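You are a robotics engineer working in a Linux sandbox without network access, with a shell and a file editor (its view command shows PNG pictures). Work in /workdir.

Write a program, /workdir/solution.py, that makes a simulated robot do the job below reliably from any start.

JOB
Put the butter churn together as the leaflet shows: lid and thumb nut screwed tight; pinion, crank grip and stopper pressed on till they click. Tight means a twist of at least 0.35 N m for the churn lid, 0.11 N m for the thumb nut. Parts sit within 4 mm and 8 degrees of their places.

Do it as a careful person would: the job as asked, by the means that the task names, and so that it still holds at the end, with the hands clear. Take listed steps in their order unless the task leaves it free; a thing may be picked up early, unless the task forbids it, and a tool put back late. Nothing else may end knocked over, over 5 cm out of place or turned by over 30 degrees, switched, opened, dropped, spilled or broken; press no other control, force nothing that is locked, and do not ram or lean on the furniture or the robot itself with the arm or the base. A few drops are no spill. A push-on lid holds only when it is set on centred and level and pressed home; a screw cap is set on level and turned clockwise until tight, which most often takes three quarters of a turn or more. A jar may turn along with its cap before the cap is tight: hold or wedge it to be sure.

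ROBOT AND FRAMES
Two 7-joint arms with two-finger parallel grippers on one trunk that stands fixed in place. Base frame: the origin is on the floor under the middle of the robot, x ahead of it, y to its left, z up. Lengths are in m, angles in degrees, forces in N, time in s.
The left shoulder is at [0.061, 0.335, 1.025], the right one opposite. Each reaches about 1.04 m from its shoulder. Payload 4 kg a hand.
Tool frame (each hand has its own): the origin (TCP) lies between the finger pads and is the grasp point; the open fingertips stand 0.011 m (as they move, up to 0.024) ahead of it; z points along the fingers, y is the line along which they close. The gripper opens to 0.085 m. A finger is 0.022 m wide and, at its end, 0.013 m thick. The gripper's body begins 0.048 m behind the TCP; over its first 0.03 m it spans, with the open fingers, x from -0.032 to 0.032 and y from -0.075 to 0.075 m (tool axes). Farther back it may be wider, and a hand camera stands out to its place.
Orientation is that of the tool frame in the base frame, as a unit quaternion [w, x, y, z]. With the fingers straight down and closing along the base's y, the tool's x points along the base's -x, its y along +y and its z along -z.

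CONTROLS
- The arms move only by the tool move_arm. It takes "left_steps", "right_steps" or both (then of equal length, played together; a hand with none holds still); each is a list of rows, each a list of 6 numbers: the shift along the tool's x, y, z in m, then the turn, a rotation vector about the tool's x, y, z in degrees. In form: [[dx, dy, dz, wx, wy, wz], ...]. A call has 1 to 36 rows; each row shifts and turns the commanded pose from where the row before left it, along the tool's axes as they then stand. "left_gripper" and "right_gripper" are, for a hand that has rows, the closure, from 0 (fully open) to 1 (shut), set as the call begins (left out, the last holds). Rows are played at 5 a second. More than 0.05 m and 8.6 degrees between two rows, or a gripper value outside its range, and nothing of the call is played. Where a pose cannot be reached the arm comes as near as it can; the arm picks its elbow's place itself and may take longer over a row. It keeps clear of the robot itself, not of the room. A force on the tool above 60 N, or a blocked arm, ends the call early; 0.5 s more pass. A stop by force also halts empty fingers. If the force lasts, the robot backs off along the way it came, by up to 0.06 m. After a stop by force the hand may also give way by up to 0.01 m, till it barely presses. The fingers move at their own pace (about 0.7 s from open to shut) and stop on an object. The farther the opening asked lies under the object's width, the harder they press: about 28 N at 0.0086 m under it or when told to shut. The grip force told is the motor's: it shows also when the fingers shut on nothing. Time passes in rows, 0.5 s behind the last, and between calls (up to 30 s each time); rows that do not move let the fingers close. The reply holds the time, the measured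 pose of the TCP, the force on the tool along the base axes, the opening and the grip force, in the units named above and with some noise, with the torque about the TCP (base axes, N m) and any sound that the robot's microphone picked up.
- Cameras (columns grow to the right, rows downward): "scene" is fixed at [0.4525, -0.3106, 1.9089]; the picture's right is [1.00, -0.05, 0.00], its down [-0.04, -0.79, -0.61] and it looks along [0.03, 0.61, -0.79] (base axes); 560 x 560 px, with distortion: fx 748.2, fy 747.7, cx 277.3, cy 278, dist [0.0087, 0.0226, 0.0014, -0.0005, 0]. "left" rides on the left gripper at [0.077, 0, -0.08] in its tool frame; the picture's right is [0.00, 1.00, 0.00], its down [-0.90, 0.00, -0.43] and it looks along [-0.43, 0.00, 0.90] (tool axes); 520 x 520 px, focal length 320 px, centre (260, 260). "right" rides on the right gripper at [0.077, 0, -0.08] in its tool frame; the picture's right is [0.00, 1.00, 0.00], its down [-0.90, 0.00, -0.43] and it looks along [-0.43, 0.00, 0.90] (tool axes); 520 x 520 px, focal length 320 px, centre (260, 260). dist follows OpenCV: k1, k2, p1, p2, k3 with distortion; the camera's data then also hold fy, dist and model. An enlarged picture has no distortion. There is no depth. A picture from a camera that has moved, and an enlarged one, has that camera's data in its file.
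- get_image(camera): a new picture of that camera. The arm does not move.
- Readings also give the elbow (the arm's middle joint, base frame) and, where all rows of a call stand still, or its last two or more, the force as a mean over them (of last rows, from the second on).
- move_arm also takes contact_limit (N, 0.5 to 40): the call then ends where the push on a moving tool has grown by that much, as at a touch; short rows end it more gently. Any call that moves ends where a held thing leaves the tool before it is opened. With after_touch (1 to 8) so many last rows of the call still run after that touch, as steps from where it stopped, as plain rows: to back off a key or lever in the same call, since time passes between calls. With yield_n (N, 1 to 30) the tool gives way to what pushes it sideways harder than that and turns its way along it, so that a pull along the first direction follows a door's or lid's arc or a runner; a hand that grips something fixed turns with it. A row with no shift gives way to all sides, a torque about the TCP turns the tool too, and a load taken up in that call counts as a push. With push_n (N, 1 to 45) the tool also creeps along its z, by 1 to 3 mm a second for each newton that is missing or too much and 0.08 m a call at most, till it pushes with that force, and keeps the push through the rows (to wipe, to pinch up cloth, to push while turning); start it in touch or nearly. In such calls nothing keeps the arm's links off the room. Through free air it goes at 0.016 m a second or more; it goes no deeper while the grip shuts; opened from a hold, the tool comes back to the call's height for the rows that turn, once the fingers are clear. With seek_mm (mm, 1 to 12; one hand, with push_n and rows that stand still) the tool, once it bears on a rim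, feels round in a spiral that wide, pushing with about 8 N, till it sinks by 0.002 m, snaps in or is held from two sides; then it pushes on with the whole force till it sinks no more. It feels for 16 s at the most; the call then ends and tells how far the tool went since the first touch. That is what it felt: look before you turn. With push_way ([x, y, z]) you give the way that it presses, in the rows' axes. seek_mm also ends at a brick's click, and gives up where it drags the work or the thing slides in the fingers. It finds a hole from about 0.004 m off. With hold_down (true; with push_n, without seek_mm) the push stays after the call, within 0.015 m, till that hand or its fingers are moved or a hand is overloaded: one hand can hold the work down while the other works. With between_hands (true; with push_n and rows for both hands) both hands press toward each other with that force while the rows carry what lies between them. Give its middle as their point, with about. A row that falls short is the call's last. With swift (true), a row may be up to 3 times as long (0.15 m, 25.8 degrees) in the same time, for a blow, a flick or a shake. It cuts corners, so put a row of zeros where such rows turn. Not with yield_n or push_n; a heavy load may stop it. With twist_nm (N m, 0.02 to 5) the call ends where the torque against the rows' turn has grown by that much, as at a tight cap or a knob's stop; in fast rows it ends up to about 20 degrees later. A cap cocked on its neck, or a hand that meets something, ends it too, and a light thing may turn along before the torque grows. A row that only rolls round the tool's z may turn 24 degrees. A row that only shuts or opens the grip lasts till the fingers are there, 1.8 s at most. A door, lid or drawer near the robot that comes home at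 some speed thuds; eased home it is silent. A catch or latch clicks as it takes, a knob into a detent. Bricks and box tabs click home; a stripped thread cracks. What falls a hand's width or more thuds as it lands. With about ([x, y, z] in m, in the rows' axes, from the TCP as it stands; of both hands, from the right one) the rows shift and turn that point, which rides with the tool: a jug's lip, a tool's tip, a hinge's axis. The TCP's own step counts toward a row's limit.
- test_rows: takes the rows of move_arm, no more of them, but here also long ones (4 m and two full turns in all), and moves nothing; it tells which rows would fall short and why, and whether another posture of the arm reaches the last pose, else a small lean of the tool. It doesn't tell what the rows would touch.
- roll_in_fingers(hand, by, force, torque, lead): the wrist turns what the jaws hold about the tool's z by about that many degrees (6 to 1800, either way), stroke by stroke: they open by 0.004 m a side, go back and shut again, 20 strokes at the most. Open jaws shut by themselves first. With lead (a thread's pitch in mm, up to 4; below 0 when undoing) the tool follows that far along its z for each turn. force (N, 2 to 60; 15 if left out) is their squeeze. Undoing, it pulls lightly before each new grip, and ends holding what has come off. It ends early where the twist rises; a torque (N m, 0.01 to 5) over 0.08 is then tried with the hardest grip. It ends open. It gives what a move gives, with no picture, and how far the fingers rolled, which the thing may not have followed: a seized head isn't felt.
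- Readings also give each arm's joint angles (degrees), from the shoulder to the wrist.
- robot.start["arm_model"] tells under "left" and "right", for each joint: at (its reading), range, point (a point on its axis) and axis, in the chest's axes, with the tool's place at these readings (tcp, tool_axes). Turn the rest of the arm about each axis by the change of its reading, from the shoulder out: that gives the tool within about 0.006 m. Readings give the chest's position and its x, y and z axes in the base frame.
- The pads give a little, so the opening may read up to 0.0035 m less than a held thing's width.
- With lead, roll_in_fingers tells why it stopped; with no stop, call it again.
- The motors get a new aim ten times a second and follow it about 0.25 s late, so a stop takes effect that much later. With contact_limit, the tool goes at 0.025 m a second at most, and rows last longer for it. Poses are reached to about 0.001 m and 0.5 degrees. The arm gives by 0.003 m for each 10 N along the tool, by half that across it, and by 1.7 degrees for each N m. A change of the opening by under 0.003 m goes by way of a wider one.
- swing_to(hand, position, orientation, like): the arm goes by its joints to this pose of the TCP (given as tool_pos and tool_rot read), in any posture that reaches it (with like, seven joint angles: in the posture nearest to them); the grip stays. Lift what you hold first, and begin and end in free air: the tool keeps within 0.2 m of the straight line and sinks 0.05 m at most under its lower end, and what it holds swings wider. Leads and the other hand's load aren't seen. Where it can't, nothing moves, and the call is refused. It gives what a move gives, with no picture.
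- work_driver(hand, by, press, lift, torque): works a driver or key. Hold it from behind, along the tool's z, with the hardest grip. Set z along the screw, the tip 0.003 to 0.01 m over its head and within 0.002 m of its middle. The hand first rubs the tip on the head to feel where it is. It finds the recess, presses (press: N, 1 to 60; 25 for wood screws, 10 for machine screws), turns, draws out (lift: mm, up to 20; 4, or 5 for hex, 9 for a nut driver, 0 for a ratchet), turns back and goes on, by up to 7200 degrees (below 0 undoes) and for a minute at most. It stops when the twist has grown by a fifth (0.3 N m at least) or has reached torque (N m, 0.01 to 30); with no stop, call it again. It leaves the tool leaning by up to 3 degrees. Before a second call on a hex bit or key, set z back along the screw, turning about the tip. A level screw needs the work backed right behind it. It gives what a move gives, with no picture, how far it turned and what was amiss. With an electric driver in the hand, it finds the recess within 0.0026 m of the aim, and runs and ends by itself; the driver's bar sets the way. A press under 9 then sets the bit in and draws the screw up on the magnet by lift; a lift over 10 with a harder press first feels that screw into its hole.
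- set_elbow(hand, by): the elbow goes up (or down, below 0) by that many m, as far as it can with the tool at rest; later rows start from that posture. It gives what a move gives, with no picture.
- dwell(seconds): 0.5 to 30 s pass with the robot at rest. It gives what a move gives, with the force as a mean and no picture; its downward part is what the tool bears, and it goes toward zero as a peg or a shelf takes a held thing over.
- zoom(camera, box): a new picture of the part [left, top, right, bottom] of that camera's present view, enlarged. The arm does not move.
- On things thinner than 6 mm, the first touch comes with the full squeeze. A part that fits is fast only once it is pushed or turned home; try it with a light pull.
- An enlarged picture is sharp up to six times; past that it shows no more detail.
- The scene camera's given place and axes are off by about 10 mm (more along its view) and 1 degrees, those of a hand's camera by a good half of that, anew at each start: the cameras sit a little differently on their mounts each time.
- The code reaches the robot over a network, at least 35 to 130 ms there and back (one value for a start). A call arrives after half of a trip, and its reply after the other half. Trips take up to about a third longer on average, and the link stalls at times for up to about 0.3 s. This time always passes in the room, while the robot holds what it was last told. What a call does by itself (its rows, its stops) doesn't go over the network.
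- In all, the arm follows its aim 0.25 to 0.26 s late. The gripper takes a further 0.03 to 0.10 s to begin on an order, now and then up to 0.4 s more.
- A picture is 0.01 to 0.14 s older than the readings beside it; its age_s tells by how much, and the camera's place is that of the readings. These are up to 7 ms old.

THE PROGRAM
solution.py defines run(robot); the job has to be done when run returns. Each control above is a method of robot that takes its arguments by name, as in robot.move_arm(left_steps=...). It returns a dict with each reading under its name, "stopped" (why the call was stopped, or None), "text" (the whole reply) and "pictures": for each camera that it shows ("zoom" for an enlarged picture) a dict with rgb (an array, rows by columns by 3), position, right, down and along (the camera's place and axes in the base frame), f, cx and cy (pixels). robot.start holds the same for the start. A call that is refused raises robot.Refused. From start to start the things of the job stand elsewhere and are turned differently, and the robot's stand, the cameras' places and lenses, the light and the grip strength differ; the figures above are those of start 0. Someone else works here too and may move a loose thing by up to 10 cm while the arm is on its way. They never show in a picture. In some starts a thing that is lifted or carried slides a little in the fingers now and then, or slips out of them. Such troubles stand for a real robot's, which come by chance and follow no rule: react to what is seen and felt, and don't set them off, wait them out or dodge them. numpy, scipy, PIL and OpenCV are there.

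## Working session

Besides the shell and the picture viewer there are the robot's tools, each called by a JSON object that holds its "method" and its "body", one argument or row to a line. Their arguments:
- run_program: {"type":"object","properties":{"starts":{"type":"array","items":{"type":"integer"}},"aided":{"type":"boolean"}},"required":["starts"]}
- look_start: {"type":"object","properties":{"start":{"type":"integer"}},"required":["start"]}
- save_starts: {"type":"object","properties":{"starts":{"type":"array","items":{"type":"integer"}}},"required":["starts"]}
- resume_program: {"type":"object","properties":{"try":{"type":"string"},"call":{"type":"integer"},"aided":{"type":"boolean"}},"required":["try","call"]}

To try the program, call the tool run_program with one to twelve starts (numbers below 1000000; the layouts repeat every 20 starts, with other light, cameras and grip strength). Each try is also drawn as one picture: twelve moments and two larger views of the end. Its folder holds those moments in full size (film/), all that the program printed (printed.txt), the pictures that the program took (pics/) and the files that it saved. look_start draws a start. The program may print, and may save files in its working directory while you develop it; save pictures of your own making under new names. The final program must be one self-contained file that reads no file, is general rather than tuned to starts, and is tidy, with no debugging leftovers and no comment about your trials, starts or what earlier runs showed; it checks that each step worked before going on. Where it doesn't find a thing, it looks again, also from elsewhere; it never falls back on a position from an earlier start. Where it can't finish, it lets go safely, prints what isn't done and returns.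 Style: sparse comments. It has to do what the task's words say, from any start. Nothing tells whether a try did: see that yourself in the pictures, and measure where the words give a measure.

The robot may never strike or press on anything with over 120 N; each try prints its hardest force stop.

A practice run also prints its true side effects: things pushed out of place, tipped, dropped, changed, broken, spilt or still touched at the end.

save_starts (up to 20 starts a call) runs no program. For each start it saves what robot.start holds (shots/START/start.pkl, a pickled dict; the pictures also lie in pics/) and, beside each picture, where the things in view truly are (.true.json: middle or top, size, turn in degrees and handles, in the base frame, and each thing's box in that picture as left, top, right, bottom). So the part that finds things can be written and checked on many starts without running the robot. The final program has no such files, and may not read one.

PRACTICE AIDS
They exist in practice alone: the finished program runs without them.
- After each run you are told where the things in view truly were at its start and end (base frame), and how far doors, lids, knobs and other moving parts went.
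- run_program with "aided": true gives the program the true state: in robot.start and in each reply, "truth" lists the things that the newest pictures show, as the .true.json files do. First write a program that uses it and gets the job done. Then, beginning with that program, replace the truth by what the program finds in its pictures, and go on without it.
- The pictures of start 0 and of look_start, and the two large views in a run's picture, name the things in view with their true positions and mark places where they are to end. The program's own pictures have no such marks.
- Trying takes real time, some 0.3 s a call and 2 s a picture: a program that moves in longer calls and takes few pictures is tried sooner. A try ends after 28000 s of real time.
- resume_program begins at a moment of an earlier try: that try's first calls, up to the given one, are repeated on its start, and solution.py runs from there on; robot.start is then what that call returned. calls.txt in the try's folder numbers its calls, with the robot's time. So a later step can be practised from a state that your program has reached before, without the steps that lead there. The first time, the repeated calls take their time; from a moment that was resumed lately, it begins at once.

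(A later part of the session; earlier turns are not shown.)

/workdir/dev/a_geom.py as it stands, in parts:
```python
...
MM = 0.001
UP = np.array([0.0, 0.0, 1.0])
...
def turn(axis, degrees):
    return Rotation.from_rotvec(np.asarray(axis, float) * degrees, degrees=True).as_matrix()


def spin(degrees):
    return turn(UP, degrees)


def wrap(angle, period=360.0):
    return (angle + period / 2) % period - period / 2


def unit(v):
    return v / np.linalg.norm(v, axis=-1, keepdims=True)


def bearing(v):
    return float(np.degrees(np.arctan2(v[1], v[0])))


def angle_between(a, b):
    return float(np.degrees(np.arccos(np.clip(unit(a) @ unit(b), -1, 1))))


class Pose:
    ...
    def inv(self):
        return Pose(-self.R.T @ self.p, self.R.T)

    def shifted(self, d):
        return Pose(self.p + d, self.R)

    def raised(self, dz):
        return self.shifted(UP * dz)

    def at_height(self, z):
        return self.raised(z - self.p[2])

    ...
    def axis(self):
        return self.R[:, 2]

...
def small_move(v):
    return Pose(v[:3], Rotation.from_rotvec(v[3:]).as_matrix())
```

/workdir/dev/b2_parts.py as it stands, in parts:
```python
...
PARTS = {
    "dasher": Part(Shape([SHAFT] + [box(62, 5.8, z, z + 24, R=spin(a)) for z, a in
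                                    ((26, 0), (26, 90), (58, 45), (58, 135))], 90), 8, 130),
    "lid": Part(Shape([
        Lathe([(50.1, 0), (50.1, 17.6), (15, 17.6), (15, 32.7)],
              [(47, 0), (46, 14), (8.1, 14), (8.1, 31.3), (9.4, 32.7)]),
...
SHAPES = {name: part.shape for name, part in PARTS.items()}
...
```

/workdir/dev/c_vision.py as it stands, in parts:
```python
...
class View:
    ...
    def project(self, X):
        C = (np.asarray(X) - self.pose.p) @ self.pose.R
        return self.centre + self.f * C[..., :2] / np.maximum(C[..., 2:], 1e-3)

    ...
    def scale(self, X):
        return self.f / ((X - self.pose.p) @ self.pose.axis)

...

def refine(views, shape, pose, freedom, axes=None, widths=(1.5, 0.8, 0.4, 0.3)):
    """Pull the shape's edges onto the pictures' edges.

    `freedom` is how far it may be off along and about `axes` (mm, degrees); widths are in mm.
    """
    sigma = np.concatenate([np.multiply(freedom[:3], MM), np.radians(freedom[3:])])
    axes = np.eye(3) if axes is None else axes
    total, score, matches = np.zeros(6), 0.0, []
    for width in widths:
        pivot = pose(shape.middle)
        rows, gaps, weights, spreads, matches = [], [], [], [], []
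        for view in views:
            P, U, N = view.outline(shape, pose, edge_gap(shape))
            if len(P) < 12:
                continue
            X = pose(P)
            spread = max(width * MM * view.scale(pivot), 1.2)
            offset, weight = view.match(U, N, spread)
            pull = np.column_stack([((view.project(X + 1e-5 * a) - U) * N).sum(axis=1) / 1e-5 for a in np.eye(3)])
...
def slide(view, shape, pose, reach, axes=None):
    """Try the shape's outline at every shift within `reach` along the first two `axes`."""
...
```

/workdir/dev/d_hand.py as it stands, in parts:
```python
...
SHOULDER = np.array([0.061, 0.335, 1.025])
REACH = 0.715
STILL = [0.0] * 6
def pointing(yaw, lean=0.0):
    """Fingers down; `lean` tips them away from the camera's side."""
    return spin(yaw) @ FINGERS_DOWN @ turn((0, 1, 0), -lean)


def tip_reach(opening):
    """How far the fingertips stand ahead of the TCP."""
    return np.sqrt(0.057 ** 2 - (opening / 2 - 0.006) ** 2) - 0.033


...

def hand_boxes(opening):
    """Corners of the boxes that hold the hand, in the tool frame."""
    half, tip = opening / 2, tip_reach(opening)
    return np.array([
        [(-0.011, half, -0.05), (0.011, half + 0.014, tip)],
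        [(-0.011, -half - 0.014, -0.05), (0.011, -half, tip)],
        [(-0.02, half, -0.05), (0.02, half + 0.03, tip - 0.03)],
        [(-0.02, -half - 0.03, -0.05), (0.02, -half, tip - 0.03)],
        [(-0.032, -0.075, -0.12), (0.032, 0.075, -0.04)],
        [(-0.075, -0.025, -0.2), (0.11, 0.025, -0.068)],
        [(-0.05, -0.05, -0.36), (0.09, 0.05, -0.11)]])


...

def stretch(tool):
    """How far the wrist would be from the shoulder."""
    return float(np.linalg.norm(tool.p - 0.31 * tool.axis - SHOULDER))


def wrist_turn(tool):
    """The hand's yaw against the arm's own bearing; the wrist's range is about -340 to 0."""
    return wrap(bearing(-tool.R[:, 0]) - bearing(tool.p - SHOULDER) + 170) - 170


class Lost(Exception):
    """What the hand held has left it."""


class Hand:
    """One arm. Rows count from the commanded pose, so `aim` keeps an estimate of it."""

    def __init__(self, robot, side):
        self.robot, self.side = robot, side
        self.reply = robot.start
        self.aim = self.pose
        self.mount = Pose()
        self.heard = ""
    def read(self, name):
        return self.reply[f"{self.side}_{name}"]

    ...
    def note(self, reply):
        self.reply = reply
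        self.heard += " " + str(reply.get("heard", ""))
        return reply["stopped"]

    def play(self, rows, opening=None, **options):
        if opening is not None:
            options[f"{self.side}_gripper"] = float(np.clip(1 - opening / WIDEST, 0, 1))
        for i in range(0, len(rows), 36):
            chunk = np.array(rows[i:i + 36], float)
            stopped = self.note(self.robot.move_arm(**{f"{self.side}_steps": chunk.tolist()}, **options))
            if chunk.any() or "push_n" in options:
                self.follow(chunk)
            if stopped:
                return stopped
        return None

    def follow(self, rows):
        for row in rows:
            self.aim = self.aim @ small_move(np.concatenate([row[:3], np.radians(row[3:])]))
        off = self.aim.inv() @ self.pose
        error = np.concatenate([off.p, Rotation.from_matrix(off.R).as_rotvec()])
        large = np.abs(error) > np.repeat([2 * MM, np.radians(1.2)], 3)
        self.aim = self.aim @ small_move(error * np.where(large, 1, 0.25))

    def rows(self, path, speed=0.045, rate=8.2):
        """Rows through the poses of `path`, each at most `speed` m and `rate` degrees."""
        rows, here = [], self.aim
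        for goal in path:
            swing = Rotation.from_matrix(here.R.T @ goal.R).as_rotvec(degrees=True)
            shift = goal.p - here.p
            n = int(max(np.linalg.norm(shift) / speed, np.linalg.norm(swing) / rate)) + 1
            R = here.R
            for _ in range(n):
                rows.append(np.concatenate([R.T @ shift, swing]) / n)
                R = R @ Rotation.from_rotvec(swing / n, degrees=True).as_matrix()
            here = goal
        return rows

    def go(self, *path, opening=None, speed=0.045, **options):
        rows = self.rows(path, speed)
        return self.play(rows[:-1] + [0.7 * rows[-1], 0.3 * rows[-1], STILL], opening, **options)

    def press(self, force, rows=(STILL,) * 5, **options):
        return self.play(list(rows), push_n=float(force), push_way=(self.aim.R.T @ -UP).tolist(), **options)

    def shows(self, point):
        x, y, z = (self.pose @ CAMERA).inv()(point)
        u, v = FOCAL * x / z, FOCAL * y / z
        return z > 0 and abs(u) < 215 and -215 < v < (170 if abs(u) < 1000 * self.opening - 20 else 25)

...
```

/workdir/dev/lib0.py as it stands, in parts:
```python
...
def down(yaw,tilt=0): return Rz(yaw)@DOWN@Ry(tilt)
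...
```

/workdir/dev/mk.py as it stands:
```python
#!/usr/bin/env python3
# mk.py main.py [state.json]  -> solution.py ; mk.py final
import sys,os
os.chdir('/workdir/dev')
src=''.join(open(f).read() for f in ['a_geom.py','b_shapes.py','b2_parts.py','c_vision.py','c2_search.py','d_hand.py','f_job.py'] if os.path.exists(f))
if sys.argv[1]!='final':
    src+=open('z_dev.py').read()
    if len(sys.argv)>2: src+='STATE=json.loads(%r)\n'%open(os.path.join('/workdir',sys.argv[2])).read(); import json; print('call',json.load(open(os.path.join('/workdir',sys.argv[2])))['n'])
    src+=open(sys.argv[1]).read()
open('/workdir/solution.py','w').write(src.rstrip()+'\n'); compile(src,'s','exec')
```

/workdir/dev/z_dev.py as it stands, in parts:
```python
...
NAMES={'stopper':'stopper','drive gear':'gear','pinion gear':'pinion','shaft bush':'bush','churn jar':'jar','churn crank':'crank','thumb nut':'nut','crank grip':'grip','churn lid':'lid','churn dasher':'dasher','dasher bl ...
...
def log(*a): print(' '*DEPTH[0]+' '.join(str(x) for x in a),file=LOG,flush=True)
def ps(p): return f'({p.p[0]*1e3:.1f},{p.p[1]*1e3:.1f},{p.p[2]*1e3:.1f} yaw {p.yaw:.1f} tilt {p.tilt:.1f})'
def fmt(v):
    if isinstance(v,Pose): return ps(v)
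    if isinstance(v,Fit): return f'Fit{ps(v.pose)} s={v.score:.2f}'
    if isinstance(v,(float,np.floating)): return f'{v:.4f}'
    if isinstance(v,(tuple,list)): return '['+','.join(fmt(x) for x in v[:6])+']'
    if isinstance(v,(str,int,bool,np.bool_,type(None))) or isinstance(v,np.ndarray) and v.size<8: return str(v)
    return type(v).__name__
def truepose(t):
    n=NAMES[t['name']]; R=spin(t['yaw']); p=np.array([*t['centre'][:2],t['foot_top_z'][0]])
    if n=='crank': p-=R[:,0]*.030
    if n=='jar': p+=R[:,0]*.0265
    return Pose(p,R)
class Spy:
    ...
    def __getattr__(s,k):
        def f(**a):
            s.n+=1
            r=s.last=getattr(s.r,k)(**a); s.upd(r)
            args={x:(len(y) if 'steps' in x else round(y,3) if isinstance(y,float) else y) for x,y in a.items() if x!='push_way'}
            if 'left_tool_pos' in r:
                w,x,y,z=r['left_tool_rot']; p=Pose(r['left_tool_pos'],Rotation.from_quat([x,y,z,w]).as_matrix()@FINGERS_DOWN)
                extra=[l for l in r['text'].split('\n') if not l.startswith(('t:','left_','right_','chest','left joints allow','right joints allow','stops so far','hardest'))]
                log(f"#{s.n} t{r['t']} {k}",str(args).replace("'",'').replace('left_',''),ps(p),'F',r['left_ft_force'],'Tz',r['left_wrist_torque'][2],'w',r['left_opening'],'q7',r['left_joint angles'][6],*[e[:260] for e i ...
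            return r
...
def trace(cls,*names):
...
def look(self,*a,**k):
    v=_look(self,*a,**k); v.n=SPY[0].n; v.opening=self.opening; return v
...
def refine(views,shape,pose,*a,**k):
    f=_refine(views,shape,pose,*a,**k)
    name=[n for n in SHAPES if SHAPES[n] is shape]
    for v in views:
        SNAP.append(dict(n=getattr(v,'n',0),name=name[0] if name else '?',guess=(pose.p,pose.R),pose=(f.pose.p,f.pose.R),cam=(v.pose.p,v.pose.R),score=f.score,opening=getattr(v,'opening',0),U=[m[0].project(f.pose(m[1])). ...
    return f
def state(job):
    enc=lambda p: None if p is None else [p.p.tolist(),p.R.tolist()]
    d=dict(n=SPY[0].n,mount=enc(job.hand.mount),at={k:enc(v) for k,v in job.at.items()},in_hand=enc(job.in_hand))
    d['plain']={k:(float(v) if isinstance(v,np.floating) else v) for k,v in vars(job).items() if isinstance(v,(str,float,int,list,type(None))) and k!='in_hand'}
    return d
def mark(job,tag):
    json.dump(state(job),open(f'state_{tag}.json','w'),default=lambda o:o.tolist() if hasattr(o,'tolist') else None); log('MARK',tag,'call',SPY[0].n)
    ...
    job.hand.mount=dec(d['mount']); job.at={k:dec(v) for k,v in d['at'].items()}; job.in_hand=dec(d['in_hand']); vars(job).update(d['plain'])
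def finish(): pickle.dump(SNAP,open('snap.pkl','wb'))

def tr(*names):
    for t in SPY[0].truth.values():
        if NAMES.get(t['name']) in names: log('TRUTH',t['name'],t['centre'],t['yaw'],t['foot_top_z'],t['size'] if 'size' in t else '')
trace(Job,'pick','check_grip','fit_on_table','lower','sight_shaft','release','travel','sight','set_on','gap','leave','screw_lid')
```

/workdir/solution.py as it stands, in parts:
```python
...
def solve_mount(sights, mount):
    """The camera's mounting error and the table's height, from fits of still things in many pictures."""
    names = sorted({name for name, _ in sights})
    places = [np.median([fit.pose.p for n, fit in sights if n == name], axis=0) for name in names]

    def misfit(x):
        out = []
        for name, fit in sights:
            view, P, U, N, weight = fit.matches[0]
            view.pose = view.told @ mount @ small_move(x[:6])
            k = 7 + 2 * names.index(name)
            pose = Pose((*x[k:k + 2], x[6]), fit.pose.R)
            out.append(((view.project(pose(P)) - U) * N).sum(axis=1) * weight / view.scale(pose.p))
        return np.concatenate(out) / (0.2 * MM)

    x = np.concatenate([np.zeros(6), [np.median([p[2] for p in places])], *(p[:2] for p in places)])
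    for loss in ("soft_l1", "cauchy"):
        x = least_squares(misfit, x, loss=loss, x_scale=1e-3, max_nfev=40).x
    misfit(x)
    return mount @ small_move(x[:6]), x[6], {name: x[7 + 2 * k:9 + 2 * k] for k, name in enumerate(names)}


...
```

```bash
cd /workdir
cp dev/f_job.py dev/f_job_old.py
python3 - <<'E'
s=open('dev/d_hand.py').read()
a=s.index('def hand_boxes'); b=s.index('def stretch')
s=s[:a]+'''def hand_boxes(opening, load=None):
    """Opposite corners of boxes about the hand and the points `load`, drawn out backwards; tool frame."""
    half, tip = opening / 2, tip_reach(opening)
    boxes = [(-0.011, half, 0.011, half + 0.014, tip), (-0.011, -half - 0.014, 0.011, -half, tip),
             (-0.02, half, 0.02, half + 0.03, tip - 0.03), (-0.02, -half - 0.03, 0.02, -half, tip - 0.03),
             (-0.032, -0.075, 0.032, 0.075, -0.04), (-0.075, -0.025, 0.11, 0.025, -0.068),
             (-0.05, -0.05, 0.09, 0.05, -0.11)]
    if load is not None:
        boxes.append((*load.min(0)[:2], *load.max(0)))
    boxes = np.array(boxes)
    return np.column_stack([boxes[:, :2], np.full(len(boxes), -0.4)]), boxes[:, 2:]


def lowest(tool, boxes):
    low, high = boxes
    return tool.p[2] + np.minimum(low * tool.R[2], high * tool.R[2]).sum(axis=1).min()


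def clearance(tool, boxes, points):
    low, high = boxes
    P = tool.inv()(points)[:, None]
    out = np.maximum(low - P, P - high)
    return float((np.linalg.norm(np.maximum(out, 0), axis=2) + np.minimum(out.max(axis=2), 0)).min(initial=1))


def backed(tool, rise):
    """The tool drawn back along its axis until it is that much higher."""
    return tool.shifted(tool.axis * max(rise, 0) / tool.axis[2])


'''+s[b:]
a=s.index('class Lost'); b=s.index('class Hand:')
s=s[:a]+'''def blend(a, b, share):
    """A pose between two, turning the way that the wrist can."""
    swing = wrist_turn(b) + bearing(b.p - SHOULDER) - wrist_turn(a) - bearing(a.p - SHOULDER)
    rest = Rotation.from_matrix((spin(swing) @ a.R).T @ b.R).as_rotvec()
    return Pose(a.p + share * (b.p - a.p), spin(share * swing) @ a.R @ Rotation.from_rotvec(share * rest).as_matrix())


def within_reach(tool):
    while stretch(tool) > REACH + 0.012:
        tool = tool.shifted(0.005 * unit((SHOULDER - tool.p) * [1, 1, 0]))
    return tool


class Trouble(Exception):
    """A step did not go as planned; it can be begun afresh."""


class Lost(Trouble):
    """What the hand held has left it."""


class GiveUp(Exception):
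    """The job cannot be finished."""


'''+s[b:]
s=s.replace('''                self.follow(chunk)
            if stopped:
                return stopped
''','''                self.follow(chunk)
            if stopped and "left the tool" in stopped:
                raise Lost("it left the fingers")
            if "out of reach" in self.reply["text"]:
                raise Trouble("out of reach")
            if stopped and not {"contact_limit", "twist_nm", "seek_mm"} & set(options):
                raise Trouble(stopped)
            if stopped:
                return stopped
''')
s=s.replace('speed=0.045','speed=0.03')
s=s.replace('''    def press(self, force, rows=(STILL,) * 5, **options):
        return self.play(list(rows), push_n=float(force), push_way=(self.aim.R.T @ -UP).tolist(), **options)
''','''    def set_fingers(self, opening):
        self.play([STILL], opening)

    def press(self, force, rows=(STILL,) * 5, **options):
        return self.play(list(rows), push_n=float(force), push_way=(self.aim.R.T @ -UP).tolist(), **options)

    def clockwise(self, angle, pivot, rate):
        """Rows that turn the tool about the upright through `pivot`."""
        turns = np.linspace(0, angle, int(np.ceil(angle / rate)) + 1)[1:]
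        return self.rows([self.aim.turned(spin(-a), pivot) for a in turns])

    def lift_elbow(self):
        self.note(self.robot.set_elbow(hand=self.side, by=0.15))
        self.aim = self.pose
''')
open('dev/d_hand.py','w').write(s)

s=open('dev/b2_parts.py').read()
s+='''
ORDER = ("dasher", "lid", "bush", "pinion", "gear", "crank", "nut", "grip", "stopper")
PRESSED = ("pinion", "grip", "stopper")
DASHER_FOOT, BLOCK_FOOT, LID_LOOSE, LID_TIGHT = 6.5 * MM, 8 * MM, 118.5 * MM, 113 * MM
NUT_PITCH, NUT_TRAVEL = 1.25, 6.5 * MM
# What each part goes on, where it comes to rest in that thing's frame and how far it slides on (mm).
SEATS = {"bush": ("lid", (0, 0, 20.7), 35), "pinion": ("lid", (0, 0, 41), 15), "gear": ("lid", (36.5, 0, 41), 44),
         "crank": ("lid", (36.5, 0, 66), 19), "nut": ("lid", (36.5, 0, 85), 0), "grip": ("crank", (60, 0, 12), 20),
         "stopper": ("lid", (-33, 0, 18.7), 10)}
'''
open('dev/b2_parts.py','w').write(s.rstrip()+'\n\n\n')

s=open('dev/c_vision.py').read()
s=s.replace("def refine(views, shape, pose, freedom, axes=None, widths=(1.5, 0.8, 0.4, 0.3)):","def refine(views, shape, pose, freedom, axes=None, widths=(1.5, 0.8, 0.4, 0.3), hinge=None):")
s=s.replace("pivot = pose(shape.middle)\n        rows","pivot = pose(shape.middle if hinge is None else hinge)\n        rows")
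open('dev/c_vision.py','w').write(s)
E
cat > dev/f_job.py <<'E'
# --------------------------------------------------------------- the bench

GOOD = 0.45


def size_of(name):
    return 2 * SHAPES[name].reach + 0.03


def best(fits):
    return max(fits, key=lambda fit: fit.score)


def turns_of(shape, swing):
    """The turns at which a shape is worth trying when its yaw may be off by `swing` degrees."""
    if shape.period == 0:
        return [0]
    step = min(shape.period / 5, 4)
    count = int(min(swing, shape.period / 2) / step)
    return np.arange(-count, count + 1) * step


def locate(view, shape, guess, reach, swing, freedom=(3, 3, 0.05, 0, 0, 6)):
    coarse = best(slide(view, shape, guess @ Pose(R=spin(a)), reach) for a in turns_of(shape, swing))
    return refine([view], shape, coarse.pose, freedom if shape.period else freedom[:5] + (0,))


def solve_mount(sights, mount):
    """The camera's mounting error and the table's height, from fits of still things in many pictures."""
    names = sorted({name for name, _ in sights})
    places = [np.median([fit.pose.p for n, fit in sights if n == name], axis=0) for name in names]

    def misfit(x):
        out = []
        for name, fit in sights:
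            view, P, U, N, weight = fit.matches[0]
            view.pose = view.told @ mount @ small_move(x[:6])
            k = 7 + 2 * names.index(name)
            pose = Pose((*x[k:k + 2], x[6]), fit.pose.R)
            out.append(((view.project(pose(P)) - U) * N).sum(axis=1) * weight / view.scale(pose.p))
        return np.concatenate(out) / (0.2 * MM)

    x = np.concatenate([np.zeros(6), [np.median([p[2] for p in places])], *(p[:2] for p in places)])
    for loss in ("soft_l1", "cauchy"):
        x = least_squares(misfit, x, loss=loss, x_scale=1e-3, max_nfev=40).x
    misfit(x)
    return mount @ small_move(x[:6]), x[6], {name: x[7 + 2 * k:9 + 2 * k] for k, name in enumerate(names)}


class Bench:
    """Knows where things are, and moves the hand and what it holds among them."""

    def __init__(self, robot):
        self.robot = robot
        self.hand = Hand(robot, "left")
        self.table = 0.74
        self.at = {}
        self.churn = ["jar"]
        self.spots = []
        self.held, self.in_hand, self.grip_score = None, None, 0.0

    # ---- moving about

    def obstacles(self, *but):
        return np.vstack([np.zeros((1, 3))] + [pose(SHAPES[name].skin) for name, pose in self.at.items()
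                                               if name not in but and name != self.held])

    def boxes(self, opening):
        return hand_boxes(opening, self.in_hand(SHAPES[self.held].skin) if self.held else None)

    def route(self, goal, opening):
        """Back off along the tool, cross at the lowest height that clears everything, and come down."""
        here, points = self.hand.aim, self.obstacles()
        boxes = self.boxes(max(opening or 0, self.hand.opening))
        floor = self.table + (0.055 if "lid" in self.churn else 0.1)
        for z in np.arange(min(here.p[2], goal.p[2]), self.table + 0.45, 0.015):
            start, end = backed(here, z - here.p[2]), backed(goal, z - goal.p[2])
            count = 2 + int(np.linalg.norm(end.p - start.p) / 0.03 + abs(wrist_turn(end) - wrist_turn(start)) / 15)
            path = [within_reach(blend(start, end, s)) for s in np.linspace(0, 1, count)]
            if all(lowest(tool, boxes) > floor and clearance(tool, boxes, points[points[:, 2] > floor - 0.02]) > 0.02
                   for tool in path):
                break
        return [tool for tool in path + [goal] if tool is not here]

    def travel(self, goal, opening=None):
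        self.hand.go(*self.route(goal, opening), opening=opening)

    def merit(self, tool, opening, points):
        """How good a place this is for the hand: room about it, the camera on the robot's side, little lean."""
        turned, boxes = wrist_turn(tool), hand_boxes(opening)
        if not -300 < turned < -12 or max(stretch(tool), stretch(backed(tool, 0.06))) > REACH:
            return -np.inf
        room = min(clearance(tool, boxes, points[points[:, 2] > lowest(tool, boxes)]), 0.012) / MM
        return room + 4 * min(room - 3, 0) - max(0, -70 - turned) / 25 - abs(turned + 40) / 200 - (180 - tool.tilt) / 2

    # ---- looking

    def picture_of(self, name, pose=None):
        pose = pose or self.at[name]
        view = self.hand.look(pose(SHAPES[name].middle), size_of(name))
        self.screen(view, name, pose)
        return view

    def screen(self, view, name, pose):
        """Tell the view what may hide `name`."""
        view.screens = view.screens[:1] + [(SHAPES[other], at) for other, at in self.at.items()
                                           if other not in (name, self.held) and np.linalg.norm(at.p - pose.p) < 0.2]
        if self.held and self.held != name:
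            view.screens.append((SHAPES[self.held], view.tool @ self.in_hand))

    def put(self, name, pose):
        """Note where a thing is; the churn moves as one."""
        if name in ("jar", "lid") and name in self.churn:
            move = pose @ self.at[name].inv()
            self.at.update({other: move @ self.at[other] for other in self.churn})
        self.at[name] = pose

    def sight(self, name, swing=12):
        fit = locate(self.picture_of(name), SHAPES[name], self.at[name], 0.008, swing)
        if fit.score > GOOD:
            self.put(name, fit.pose)
        return fit.score > GOOD

    def calibrate(self):
        sights = []
        for p, yaw, lean in (((0.42, 0.50, 1.00), -20, 15), ((0.42, 0.50, 0.98), -90, -22),
                             ((0.42, 0.47, 1.00), -170, 0), ((0.52, 0.40, 0.98), -100, 0),
                             ((0.38, 0.58, 1.06), -10, 0)):
            self.travel(Pose(p, pointing(yaw, lean)))
            shown = [name for name in ("bush", "gear", "pinion", "nut", "stopper", "crank")
                     if name in self.at and self.hand.shows(self.at[name].p)]
            for name in shown[:3]:
                fit = locate(self.picture_of(name), SHAPES[name], self.at[name], 0.015, 8, (3, 3, 3, 0, 0, 6))
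                if fit.score > GOOD:
                    sights.append((name, fit))
        for _ in range(2):
            self.hand.mount, self.table, places = solve_mount(sights, self.hand.mount)
            sights = [(name, refine([fit.matches[0][0]], SHAPES[name], Pose((*places[name], self.table), fit.pose.R),
                                    (2, 2, 0.01, 0, 0, 0), widths=(0.8, 0.4, 0.3))) for name, fit in sights]
        for name, pose in self.at.items():
            self.at[name] = pose.at_height(self.table + (BLOCK_FOOT if name == "dasher" else 0))
        self.at.update({name: fit.pose for name, fit in sights})

    def check_grip(self):
        """Measure how the held part sits in the fingers; it may have slid or swung between them."""
        name, shape = self.held, SHAPES[self.held]
        if self.hand.opening < PARTS[name].width - 0.006:
            raise Lost("the fingers are empty")
        view = self.picture_of(name, self.hand.pose @ self.in_hand)
        axes, guess, spins = view.tool.R, view.tool @ self.in_hand, 4 if shape.period else 0
        fit = refine([view], shape, guess, (1.5, 1, 1, 0.7, 2, spins), axes)
        if fit.score < self.grip_score - 0.08:
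            starts = [slide(view, shape, guess.turned(turn(axes[:, 1], a), view.tool.p).shifted(axes[:, 2] * d),
                            0.015, axes) for a in range(-30, 31, 6) for d in (0, 0.004, 0.008, 0.012)]
            starts.sort(key=lambda start: -start.score)
            fit = best([fit] + [refine([view], shape, start.pose, (4, 1, 4, 1, 5, spins), axes, (1.5, 1, 0.8, 0.4, 0.3))
                                for start in starts[:4]])
        self.in_hand, self.grip_score = view.tool.inv() @ fit.pose, fit.score
        return fit

    # ---- picking up and putting down

    @property
    def load(self):
        return self.hand.pose @ self.in_hand

    def tool_for(self, place):
        return place @ self.in_hand.inv()

    def grasps(self, name, pose):
        part = PARTS[name]
        yaws = pose.yaw + np.array([0, 180]) if part.shape.period == 360 else np.arange(0, 360, 10)
        for yaw in yaws:
            for lean in (0, 8, 16, 24, 32, -8, -16, -24, -32):
                R = pointing(yaw, lean)
                tips = pose(part.hold) + UP * 0.009 * abs(np.sin(np.radians(lean)))
                yield Pose(tips - R[:, 2] * tip_reach(part.width), R)

    def close_on(self, name):
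        self.hand.set_fingers(0)
        if abs(self.hand.opening - PARTS[name].width) > 0.004:
            self.hand.set_fingers(PARTS[name].width + 0.02)
            raise Trouble("the fingers missed it")
        self.held, self.in_hand = name, self.hand.pose.inv() @ self.at[name]

    def pick(self, name):
        hand, opening = self.hand, PARTS[name].width + 0.022
        planned, points = self.at[name], self.obstacles(name)
        grasp = max(self.grasps(name, planned), key=lambda tool: self.merit(tool, opening, points))
        if self.merit(grasp, opening, points) < -40:
            raise GiveUp(f"there is no room to grasp the {name}")
        self.travel(backed(grasp, 0.06), opening)
        if not self.sight(name):
            del self.at[name]
            raise Trouble("it is not where it was")
        grasp = min(self.grasps(name, self.at[name]), key=lambda tool: np.linalg.norm(tool.R - grasp.R))
        hand.go(backed(grasp, 0.04))
        if hand.go(grasp, speed=0.005, contact_limit=6):
            raise Trouble("the fingers met something")
        self.close_on(name)
        self.spots.append(self.at[name].p[:2].tolist())
        hand.go(hand.aim.raised(0.03), speed=0.015)
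        self.grip_score = GOOD + 0.15
        self.check_grip()

    def release(self, spare=0.012):
        name = self.held
        self.at[name] = self.load
        self.held = None
        self.hand.set_fingers(PARTS[name].width + spare)

    def best_place(self, places):
        """Of these places for the held part, the one where the hand is best off."""
        opening, points = PARTS[self.held].width + 0.012, self.obstacles()
        return max(places, key=lambda place: self.merit(self.tool_for(place), opening, points))

    def lower(self, *places, force=6):
        """Carry the held part through `places` until it is stopped."""
        return self.hand.go(*(self.tool_for(place) for place in places), speed=0.005, contact_limit=force)

    def put_down(self):
        """Stand the held part on a spot that another has left, where it can be grasped from straight above."""
        name, points = self.held, self.obstacles()
        low = points[points[:, 2] > self.table - 0.01, :2]
        spots = [np.array(spot) for spot in self.spots]
        spots += [unit(SHOULDER[:2] - spot) * 0.05 + spot for spot in spots[-1:]]
        spots.sort(key=lambda spot: -min(np.linalg.norm(low - spot, axis=1).min(), 0.11)
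                   + 2 * max(np.linalg.norm(spot - SHOULDER[:2]) - 0.62, 0)
                   + 0.05 * np.linalg.norm(spot - self.load.p[:2]))
        place = self.best_place([Pose((*spots[0], self.table), spin(a)) for a in range(0, 360, 10)])
        self.travel(backed(self.tool_for(place), 0.05))
        self.check_grip()
        self.hand.go(self.tool_for(place.raised(0.012)), speed=0.015)
        self.lower(place.raised(-0.004), force=3)
        self.release(0.02)
        self.at[name] = Pose((*self.at[name].p[:2], self.table), spin(self.at[name].yaw))

    def fetch(self, name):
        """End with the part upright in fingers that point straight down."""
        for _ in range(4):
            if self.held:
                if angle_between(self.in_hand.axis, -UP) < 7:
                    return
                self.put_down()
            if name not in self.at:
                self.search(name)
            self.pick(name)
        raise Trouble("it cannot be grasped squarely")


# ----------------------------------------------------------------- the job

class Job(Bench):

    def hover(self, place, sighted):
        """Bring the held part near `place`, with the camera over it, and sight the churn."""
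        top = max(self.at[name](SHAPES[name].skin)[:, 2].max() for name in self.churn)
        tool = self.tool_for(place.at_height(top + 0.025))
        self.travel(tool.shifted(-(0.08 if self.held == "lid" else 0.045) * tool.R[:, 0]))
        if not self.sight(sighted):
            self.search(sighted)
            raise Trouble("the churn is not where it was")

    def shaft_tip(self):
        view = self.picture_of("dasher")
        foot = self.at["jar"].p + UP * DASHER_FOOT
        guess = Pose(foot, spin(self.at["dasher"].yaw))
        tip = guess((0, 0, SHAPES["dasher"].height))
        leaning = [guess.turned(turn(axis, a), foot) for a in (0.7, 1.4) for axis in
                   (spin(b)[:, 0] for b in range(0, 360, 45))]
        fit = best(refine([view], SHAPES["dasher"], pose, (0.3, 0.3, 0.3, 0.7, 0.7, 8), hinge=(0, 0, 0.012))
                   for pose in [guess] + leaning)
        self.at["dasher"] = fit.pose
        return fit.pose(guess.inv()(tip))

    def slide_on(self, seat, over):
        """Lower the held part from `over` onto its seat; whether it got there."""
        hand = self.hand
        self.travel(self.tool_for(over.raised(0.025)))
        hand.go(self.tool_for(over.raised(0.006)), speed=0.01)
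        for attempt in range(6):
            entering = self.load.p[2] > over.p[2] - 0.005 > seat.p[2]
            self.lower(*[over.raised(-0.007)] * int(entering), seat.raised(-0.002))
            before = self.load.p[2]
            hand.press(7)
            if self.load.p[2] < seat.p[2] + 0.002:
                return True
            if self.load.p[2] > before - 0.001:
                break
        return False

    def fit_dasher(self):
        jar = self.at["jar"]
        place = self.best_place([Pose(jar.p + UP * DASHER_FOOT, spin(a)) for a in range(0, 360, 10)])
        self.hover(place, "jar")
        self.check_grip()
        seat = Pose(self.at["jar"].p + UP * DASHER_FOOT, place.R)
        self.travel(self.tool_for(seat.raised(0.14)))
        self.hand.go(self.tool_for(seat.raised(0.05)), speed=0.015)
        if not self.slide_on(seat, seat.raised(0.024)):
            raise Trouble("it does not enter the bearing")
        self.release(0.022)
        self.churn.append("dasher")

    def fit_lid(self):
        self.hover(self.at["jar"], "jar")
        tip = self.shaft_tip()
        self.check_grip()
        seat = self.at["jar"].raised(LID_LOOSE)
        over = Pose(tip - UP * 0.014, seat.R)
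        self.travel(self.tool_for(over.raised(0.04)))
        self.lower(over.raised(-0.01))
        if not self.slide_on(seat, seat.raised(0.012)):
            raise Trouble("it does not sit on the jar")
        self.screw_lid(seat.p)

    def regrip_lid(self):
        hand = self.hand
        grasp = hand.pose.turned(spin(180), self.load.p)
        self.release(0.016)
        hand.go(hand.pose.raised(0.085))
        hand.go(*(blend(hand.aim, grasp.raised(0.085), s) for s in (1 / 3, 2 / 3, 1)))
        hand.lift_elbow()
        hand.go(grasp.raised(0.03), speed=0.015)
        hand.go(grasp, speed=0.005, contact_limit=6)
        self.close_on("lid")

    def screw_lid(self, axis):
        """Pressing down keeps the jar from turning along."""
        hand, top, snug, strained = self.hand, self.load.p[2], False, 0
        for _ in range(40):
            room = wrist_turn(hand.aim) + 275
            if room < 5:
                self.regrip_lid()
            elif not snug:
                snug = hand.press(14, hand.clockwise(room, axis, 8), twist_nm=0.17)
            else:
                hand.press(25 if strained < 8 else 35, hand.clockwise(4.5, axis, 1.5) + [STILL] * 3)
                strained += 1
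                if hand.read("wrist_torque")[2] > 0.5:
                    break
        else:
            raise GiveUp("the lid does not get tight")
        if top - self.load.p[2] < 0.004:
            raise GiveUp("the lid binds on its thread")
        self.release(0.016)
        self.at["lid"] = Pose(self.at["jar"].p + UP * LID_TIGHT, spin(self.at["lid"].yaw))
        self.travel(Pose(self.at["lid"].p + UP * 0.15, pointing(self.at["jar"].yaw)))
        hand.lift_elbow()
        self.sight("lid", 30)
        self.churn.append("lid")

    def seat(self, name):
        host, place, _ = SEATS[name]
        return self.at[host] @ Pose(np.multiply(place, MM))

    def yaws_for(self, name):
        """The crank points away from the handle and the gear's teeth fall between the pinion's."""
        if name == "crank":
            return [0]
        if name == "gear":
            phase = wrap(self.at["lid"].yaw - self.at["pinion"].yaw, 36) / 36
            return (np.arange(26) + phase - 0.5) * 360 / 26
        return range(0, 360, 10)

    def fit_on_lid(self, name):
        hand = self.hand
        place = self.best_place([self.seat(name) @ Pose(R=spin(a)) for a in self.yaws_for(name)])
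        yaw = place.yaw - self.seat(name).yaw
        self.hover(place, "lid")
        if name == "grip":
            self.sight_in_place("crank")
        seat = self.seat(name) @ Pose(R=spin(yaw))
        over = seat.shifted(seat.axis * SEATS[name][2] * MM)
        if name == "bush":
            over.p[:2] = self.shaft_tip()[:2]
        self.check_grip()
        hand.heard = ""
        seated = self.slide_on(seat, over)
        if name in PRESSED and self.load.p[2] < over.p[2] - 0.003:
            for force in (10, 14, 20, 28):
                if "snap" not in hand.heard:
                    hand.press(force)
            seated = "snap" in hand.heard
        if not seated:
            raise Trouble("it does not go on")
        if name == "nut":
            self.screw_nut()
        else:
            self.release()
        self.at[name] = Pose(seat.p - UP * NUT_TRAVEL * (name == "nut"), self.at[name].R)
        self.churn.append(name)
        hand.go(hand.pose.raised(0.06), speed=0.02)
        self.sight_in_place(name)

    def sight_in_place(self, name):
        view, shape, pose = self.picture_of(name), SHAPES[name], self.at[name]
        droops = (0, 3, 6) if name == "crank" else (0,)
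        starts = [pose @ Pose(R=spin(a) @ turn((0, 1, 0), droop)) for a in turns_of(shape, 20) for droop in droops]
        coarse = best(slide(view, shape, start, 0.003) for start in starts)
        fit = refine([view], shape, coarse.pose, (1, 1, 1, 1.5, 1.5, 5 if shape.period else 0))
        self.at[name] = fit.pose
        return fit

    def screw_nut(self):
        hand = self.hand
        for _ in range(4):
            stopped = hand.note(self.robot.roll_in_fingers(hand=hand.side, by=1800, force=20, torque=0.17, lead=NUT_PITCH))
            hand.aim = hand.pose
            if stopped:
                break
        self.at["nut"] = self.load
        self.held = None
        hand.set_fingers(0.04)

    def fit(self, name):
        self.fetch(name)
        {"dasher": self.fit_dasher, "lid": self.fit_lid}.get(name, lambda: self.fit_on_lid(name))()

E
python3 - <<'E'
s=open('/workdir/dev/z_dev.py').read()
s=s[:s.index("trace(Job,'pick'")]
s+="trace(Job,'pick','check_grip','sight','shaft_tip','release','slide_on','put_down','sight_in_place','screw_lid','screw_nut','fit','search')\n"
s=s.replace("'q7',r['left_joint angles'][6],","'q7',r['left_joint angles'][6],'el',np.round(r['left_elbow'],2).tolist(),")
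s=s.replace("""    d['plain']""","""    d['plain']""")
s=s.replace("def finish():","""_locate=locate
def locate(view,shape,*a,**k):
    f=_locate(view,shape,*a,**k); log('locate',[n for n in SHAPES if SHAPES[n] is shape],fmt(f)); return f
def finish():""")
open('/workdir/dev/z_dev.py','w').write(s)
E
cat > dev/e10.py <<'E'
def search(self,name):
    r=SPY[0].get_image(camera='scene'); tr(name)
    t=[t for t in SPY[0].truth.values() if NAMES.get(t['name'])==name][0]
    p=truepose(t)
    if abs(p.p[2]-0.74)>0.002 and name not in ('dasher','lid'): raise GiveUp('not upright')
    if name in self.churn: self.put(name,p.at_height(self.at[name].p[2]))
    else: self.at[name]=p
Job.search=search
def run(robot):
    robot=Spy(robot); job=Job(robot); hand=job.hand
    try:
        R=Hand(robot,'right'); R.go(Pose((0.28,-0.1,1.15),pointing(0))); job.hand.reply=R.reply
        robot.get_image(camera='scene')
        job.at={NAMES[k]:truepose(t) for k,t in robot.truth.items() if k in NAMES}
        job.calibrate(); log('table',job.table,'mount',job.hand.mount.p); mark(job,'cal')
        for name in ORDER:
            for k in range(3):
                try:
                    job.fit(name); tr(name,'jar'); mark(job,name); break
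                except Lost as e:
                    print(name,'lost at',ps(hand.pose),robot.last['t']); job.held=None; job.at.pop(name,None)
                    robot.move_arm(left_steps=[STILL]*5,left_gripper=0); hand.reply=robot.last; hand.look(box=(0,0,520,520))
                except Trouble as e:
                    print(name,e); hand.go(hand.pose.raised(0.05))
            else: return
        job.travel(Pose((0.35,0.45,1.1),pointing(0)))
    except GiveUp as e: print('give up',e)
    finally: finish()
E
dev/mk.py e10.py
```

```text
(no output)
```

{"method": "run_program", "body": {
  "starts": [2],
  "aided": true
}}

```text
start 2: the program crashed; ended at 289 s after 162 calls; force stops 0; side effects: churn nut is still touched; picture: runs/019_start2/film.png
truly, at the start (base frame, m): churn jar middle [0.533, 0.497, 0.802], turned -62.0 degrees; churn dasher middle [0.475, 0.668, 0.829], turned 35.0 degrees; shaft bush middle [0.375, 0.423, 0.75], turned 69.0 degrees; drive gear middle [0.305, 0.639, 0.752], turned 49.0 degrees; churn crank middle [0.527, 0.314, 0.756], turned -18.0 degrees; churn lid middle [0.735, 0.368, 0.782], turned -18.0 degrees; pinion gear middle [0.352, 0.524, 0.75], turned 44.0 degrees; thumb nut middle [0.601, 0.357, 0.751], turned 57.0 degrees; crank grip middle [0.585, 0.256, 0.762], turned 69.0 degrees; stopper middle [0.275, 0.698, 0.754], turned 52.0 degrees; dasher block middle [0.475, 0.668, 0.754], turned 35.0 degrees
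truly, at the end (base frame, m): churn jar middle [0.532, 0.497, 0.802], turned -57.0 degrees; churn dasher middle [0.547, 0.475, 0.828], turned 16.0 degrees; shaft bush middle [0.547, 0.475, 0.883], turned 52.0 degrees; drive gear middle [0.576, 0.455, 0.906], turned 15.0 degrees; churn crank middle [0.602, 0.437, 0.932], turned -34.0 degrees; churn lid middle [0.547, 0.475, 0.896], turned -34.0 degrees; pinion gear middle [0.547, 0.475, 0.904], turned 35.0 degrees; thumb nut middle [0.628, 0.334, 0.951], turned 81.0 degrees; crank grip middle [0.585, 0.256, 0.762], turned 69.0 degrees; stopper middle [0.275, 0.698, 0.754], turned 52.0 degrees; churn leaflet middle [0.826, 0.624, 0.873], turned -35.0 degrees; dasher block middle [0.475, 0.67, 0.754], turned 35.0 degrees
nut the fingers missed it
nut it is not where it was
nut out of reach
Traceback (most recent call last):
  File "solution.py", line 1126, in run
    job.fit(name); tr(name,'jar'); mark(job,name); break
    ~~~~~~~^^^^^^
  File "solution.py", line 1071, in g
    try: r=f(self,*a,**k)
           ~^^^^^^^^^^^^^
  File "solution.py", line 1027, in fit
    self.fetch(name)
    ~~~~~~~~~~^^^^^^
  File "solution.py", line 854, in fetch
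    self.put_down()
    ~~~~~~~~~~~~~^^
  File "solution.py", line 1071, in g
    try: r=f(self,*a,**k)
           ~^^^^^^^^^^^^^
  File "solution.py", line 841, in put_down
    self.travel(backed(self.tool_for(place), 0.05))
    ~~~~~~~~~~~^^^^^^^^^^^^^^^^^^^^^^^^^^^^^^^^^^^^
  File "solution.py", line 696, in travel
    self.hand.go(*self.route(goal, opening), opening=opening)
    ~~~~~~~~~~~~^^^^^^^^^^^^^^^^^^^^^^^^^^^^^^^^^^^^^^^^^^^^^
  File "solution.py", line 574, in go
    return self.play(rows[:-1] + [0.7 * rows[-1], 0.3 * rows[-1], STILL], opening, **options)
           ~~~~~~~~~^^^^^^^^^^^^^^^^^^^^^^^^^^^^^^^^^^^^^^^^^^^^^^^^^^^^^^^^^^^^^^^^^^^^^^^^^
  File "solution.py", line 543, in play
    raise Trouble("out of reach")
<run_path>.Trouble: out of reach

During handling of the above exception, another exception occurred:

Traceback (most recent call last):
  File "solution.py", line 1131, in run
    print(name,e); hand.go(hand.pose.raised(0.05))
                   ~~~~~~~^^^^^^^^^^^^^^^^^^^^^^^^
  File "solution.py", line 574, in go
    return self.play(rows[:-1] + [0.7 * rows[-1], 0.3 * rows[-1], STILL], opening, **options)
           ~~~~~~~~~^^^^^^^^^^^^^^^^^^^^^^^^^^^^^^^^^^^^^^^^^^^^^^^^^^^^^^^^^^^^^^^^^^^^^^^^^
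  File "solution.py", line 543, in play
    raise Trouble("out of reach")
<run_path>.Trouble: out of reach
```

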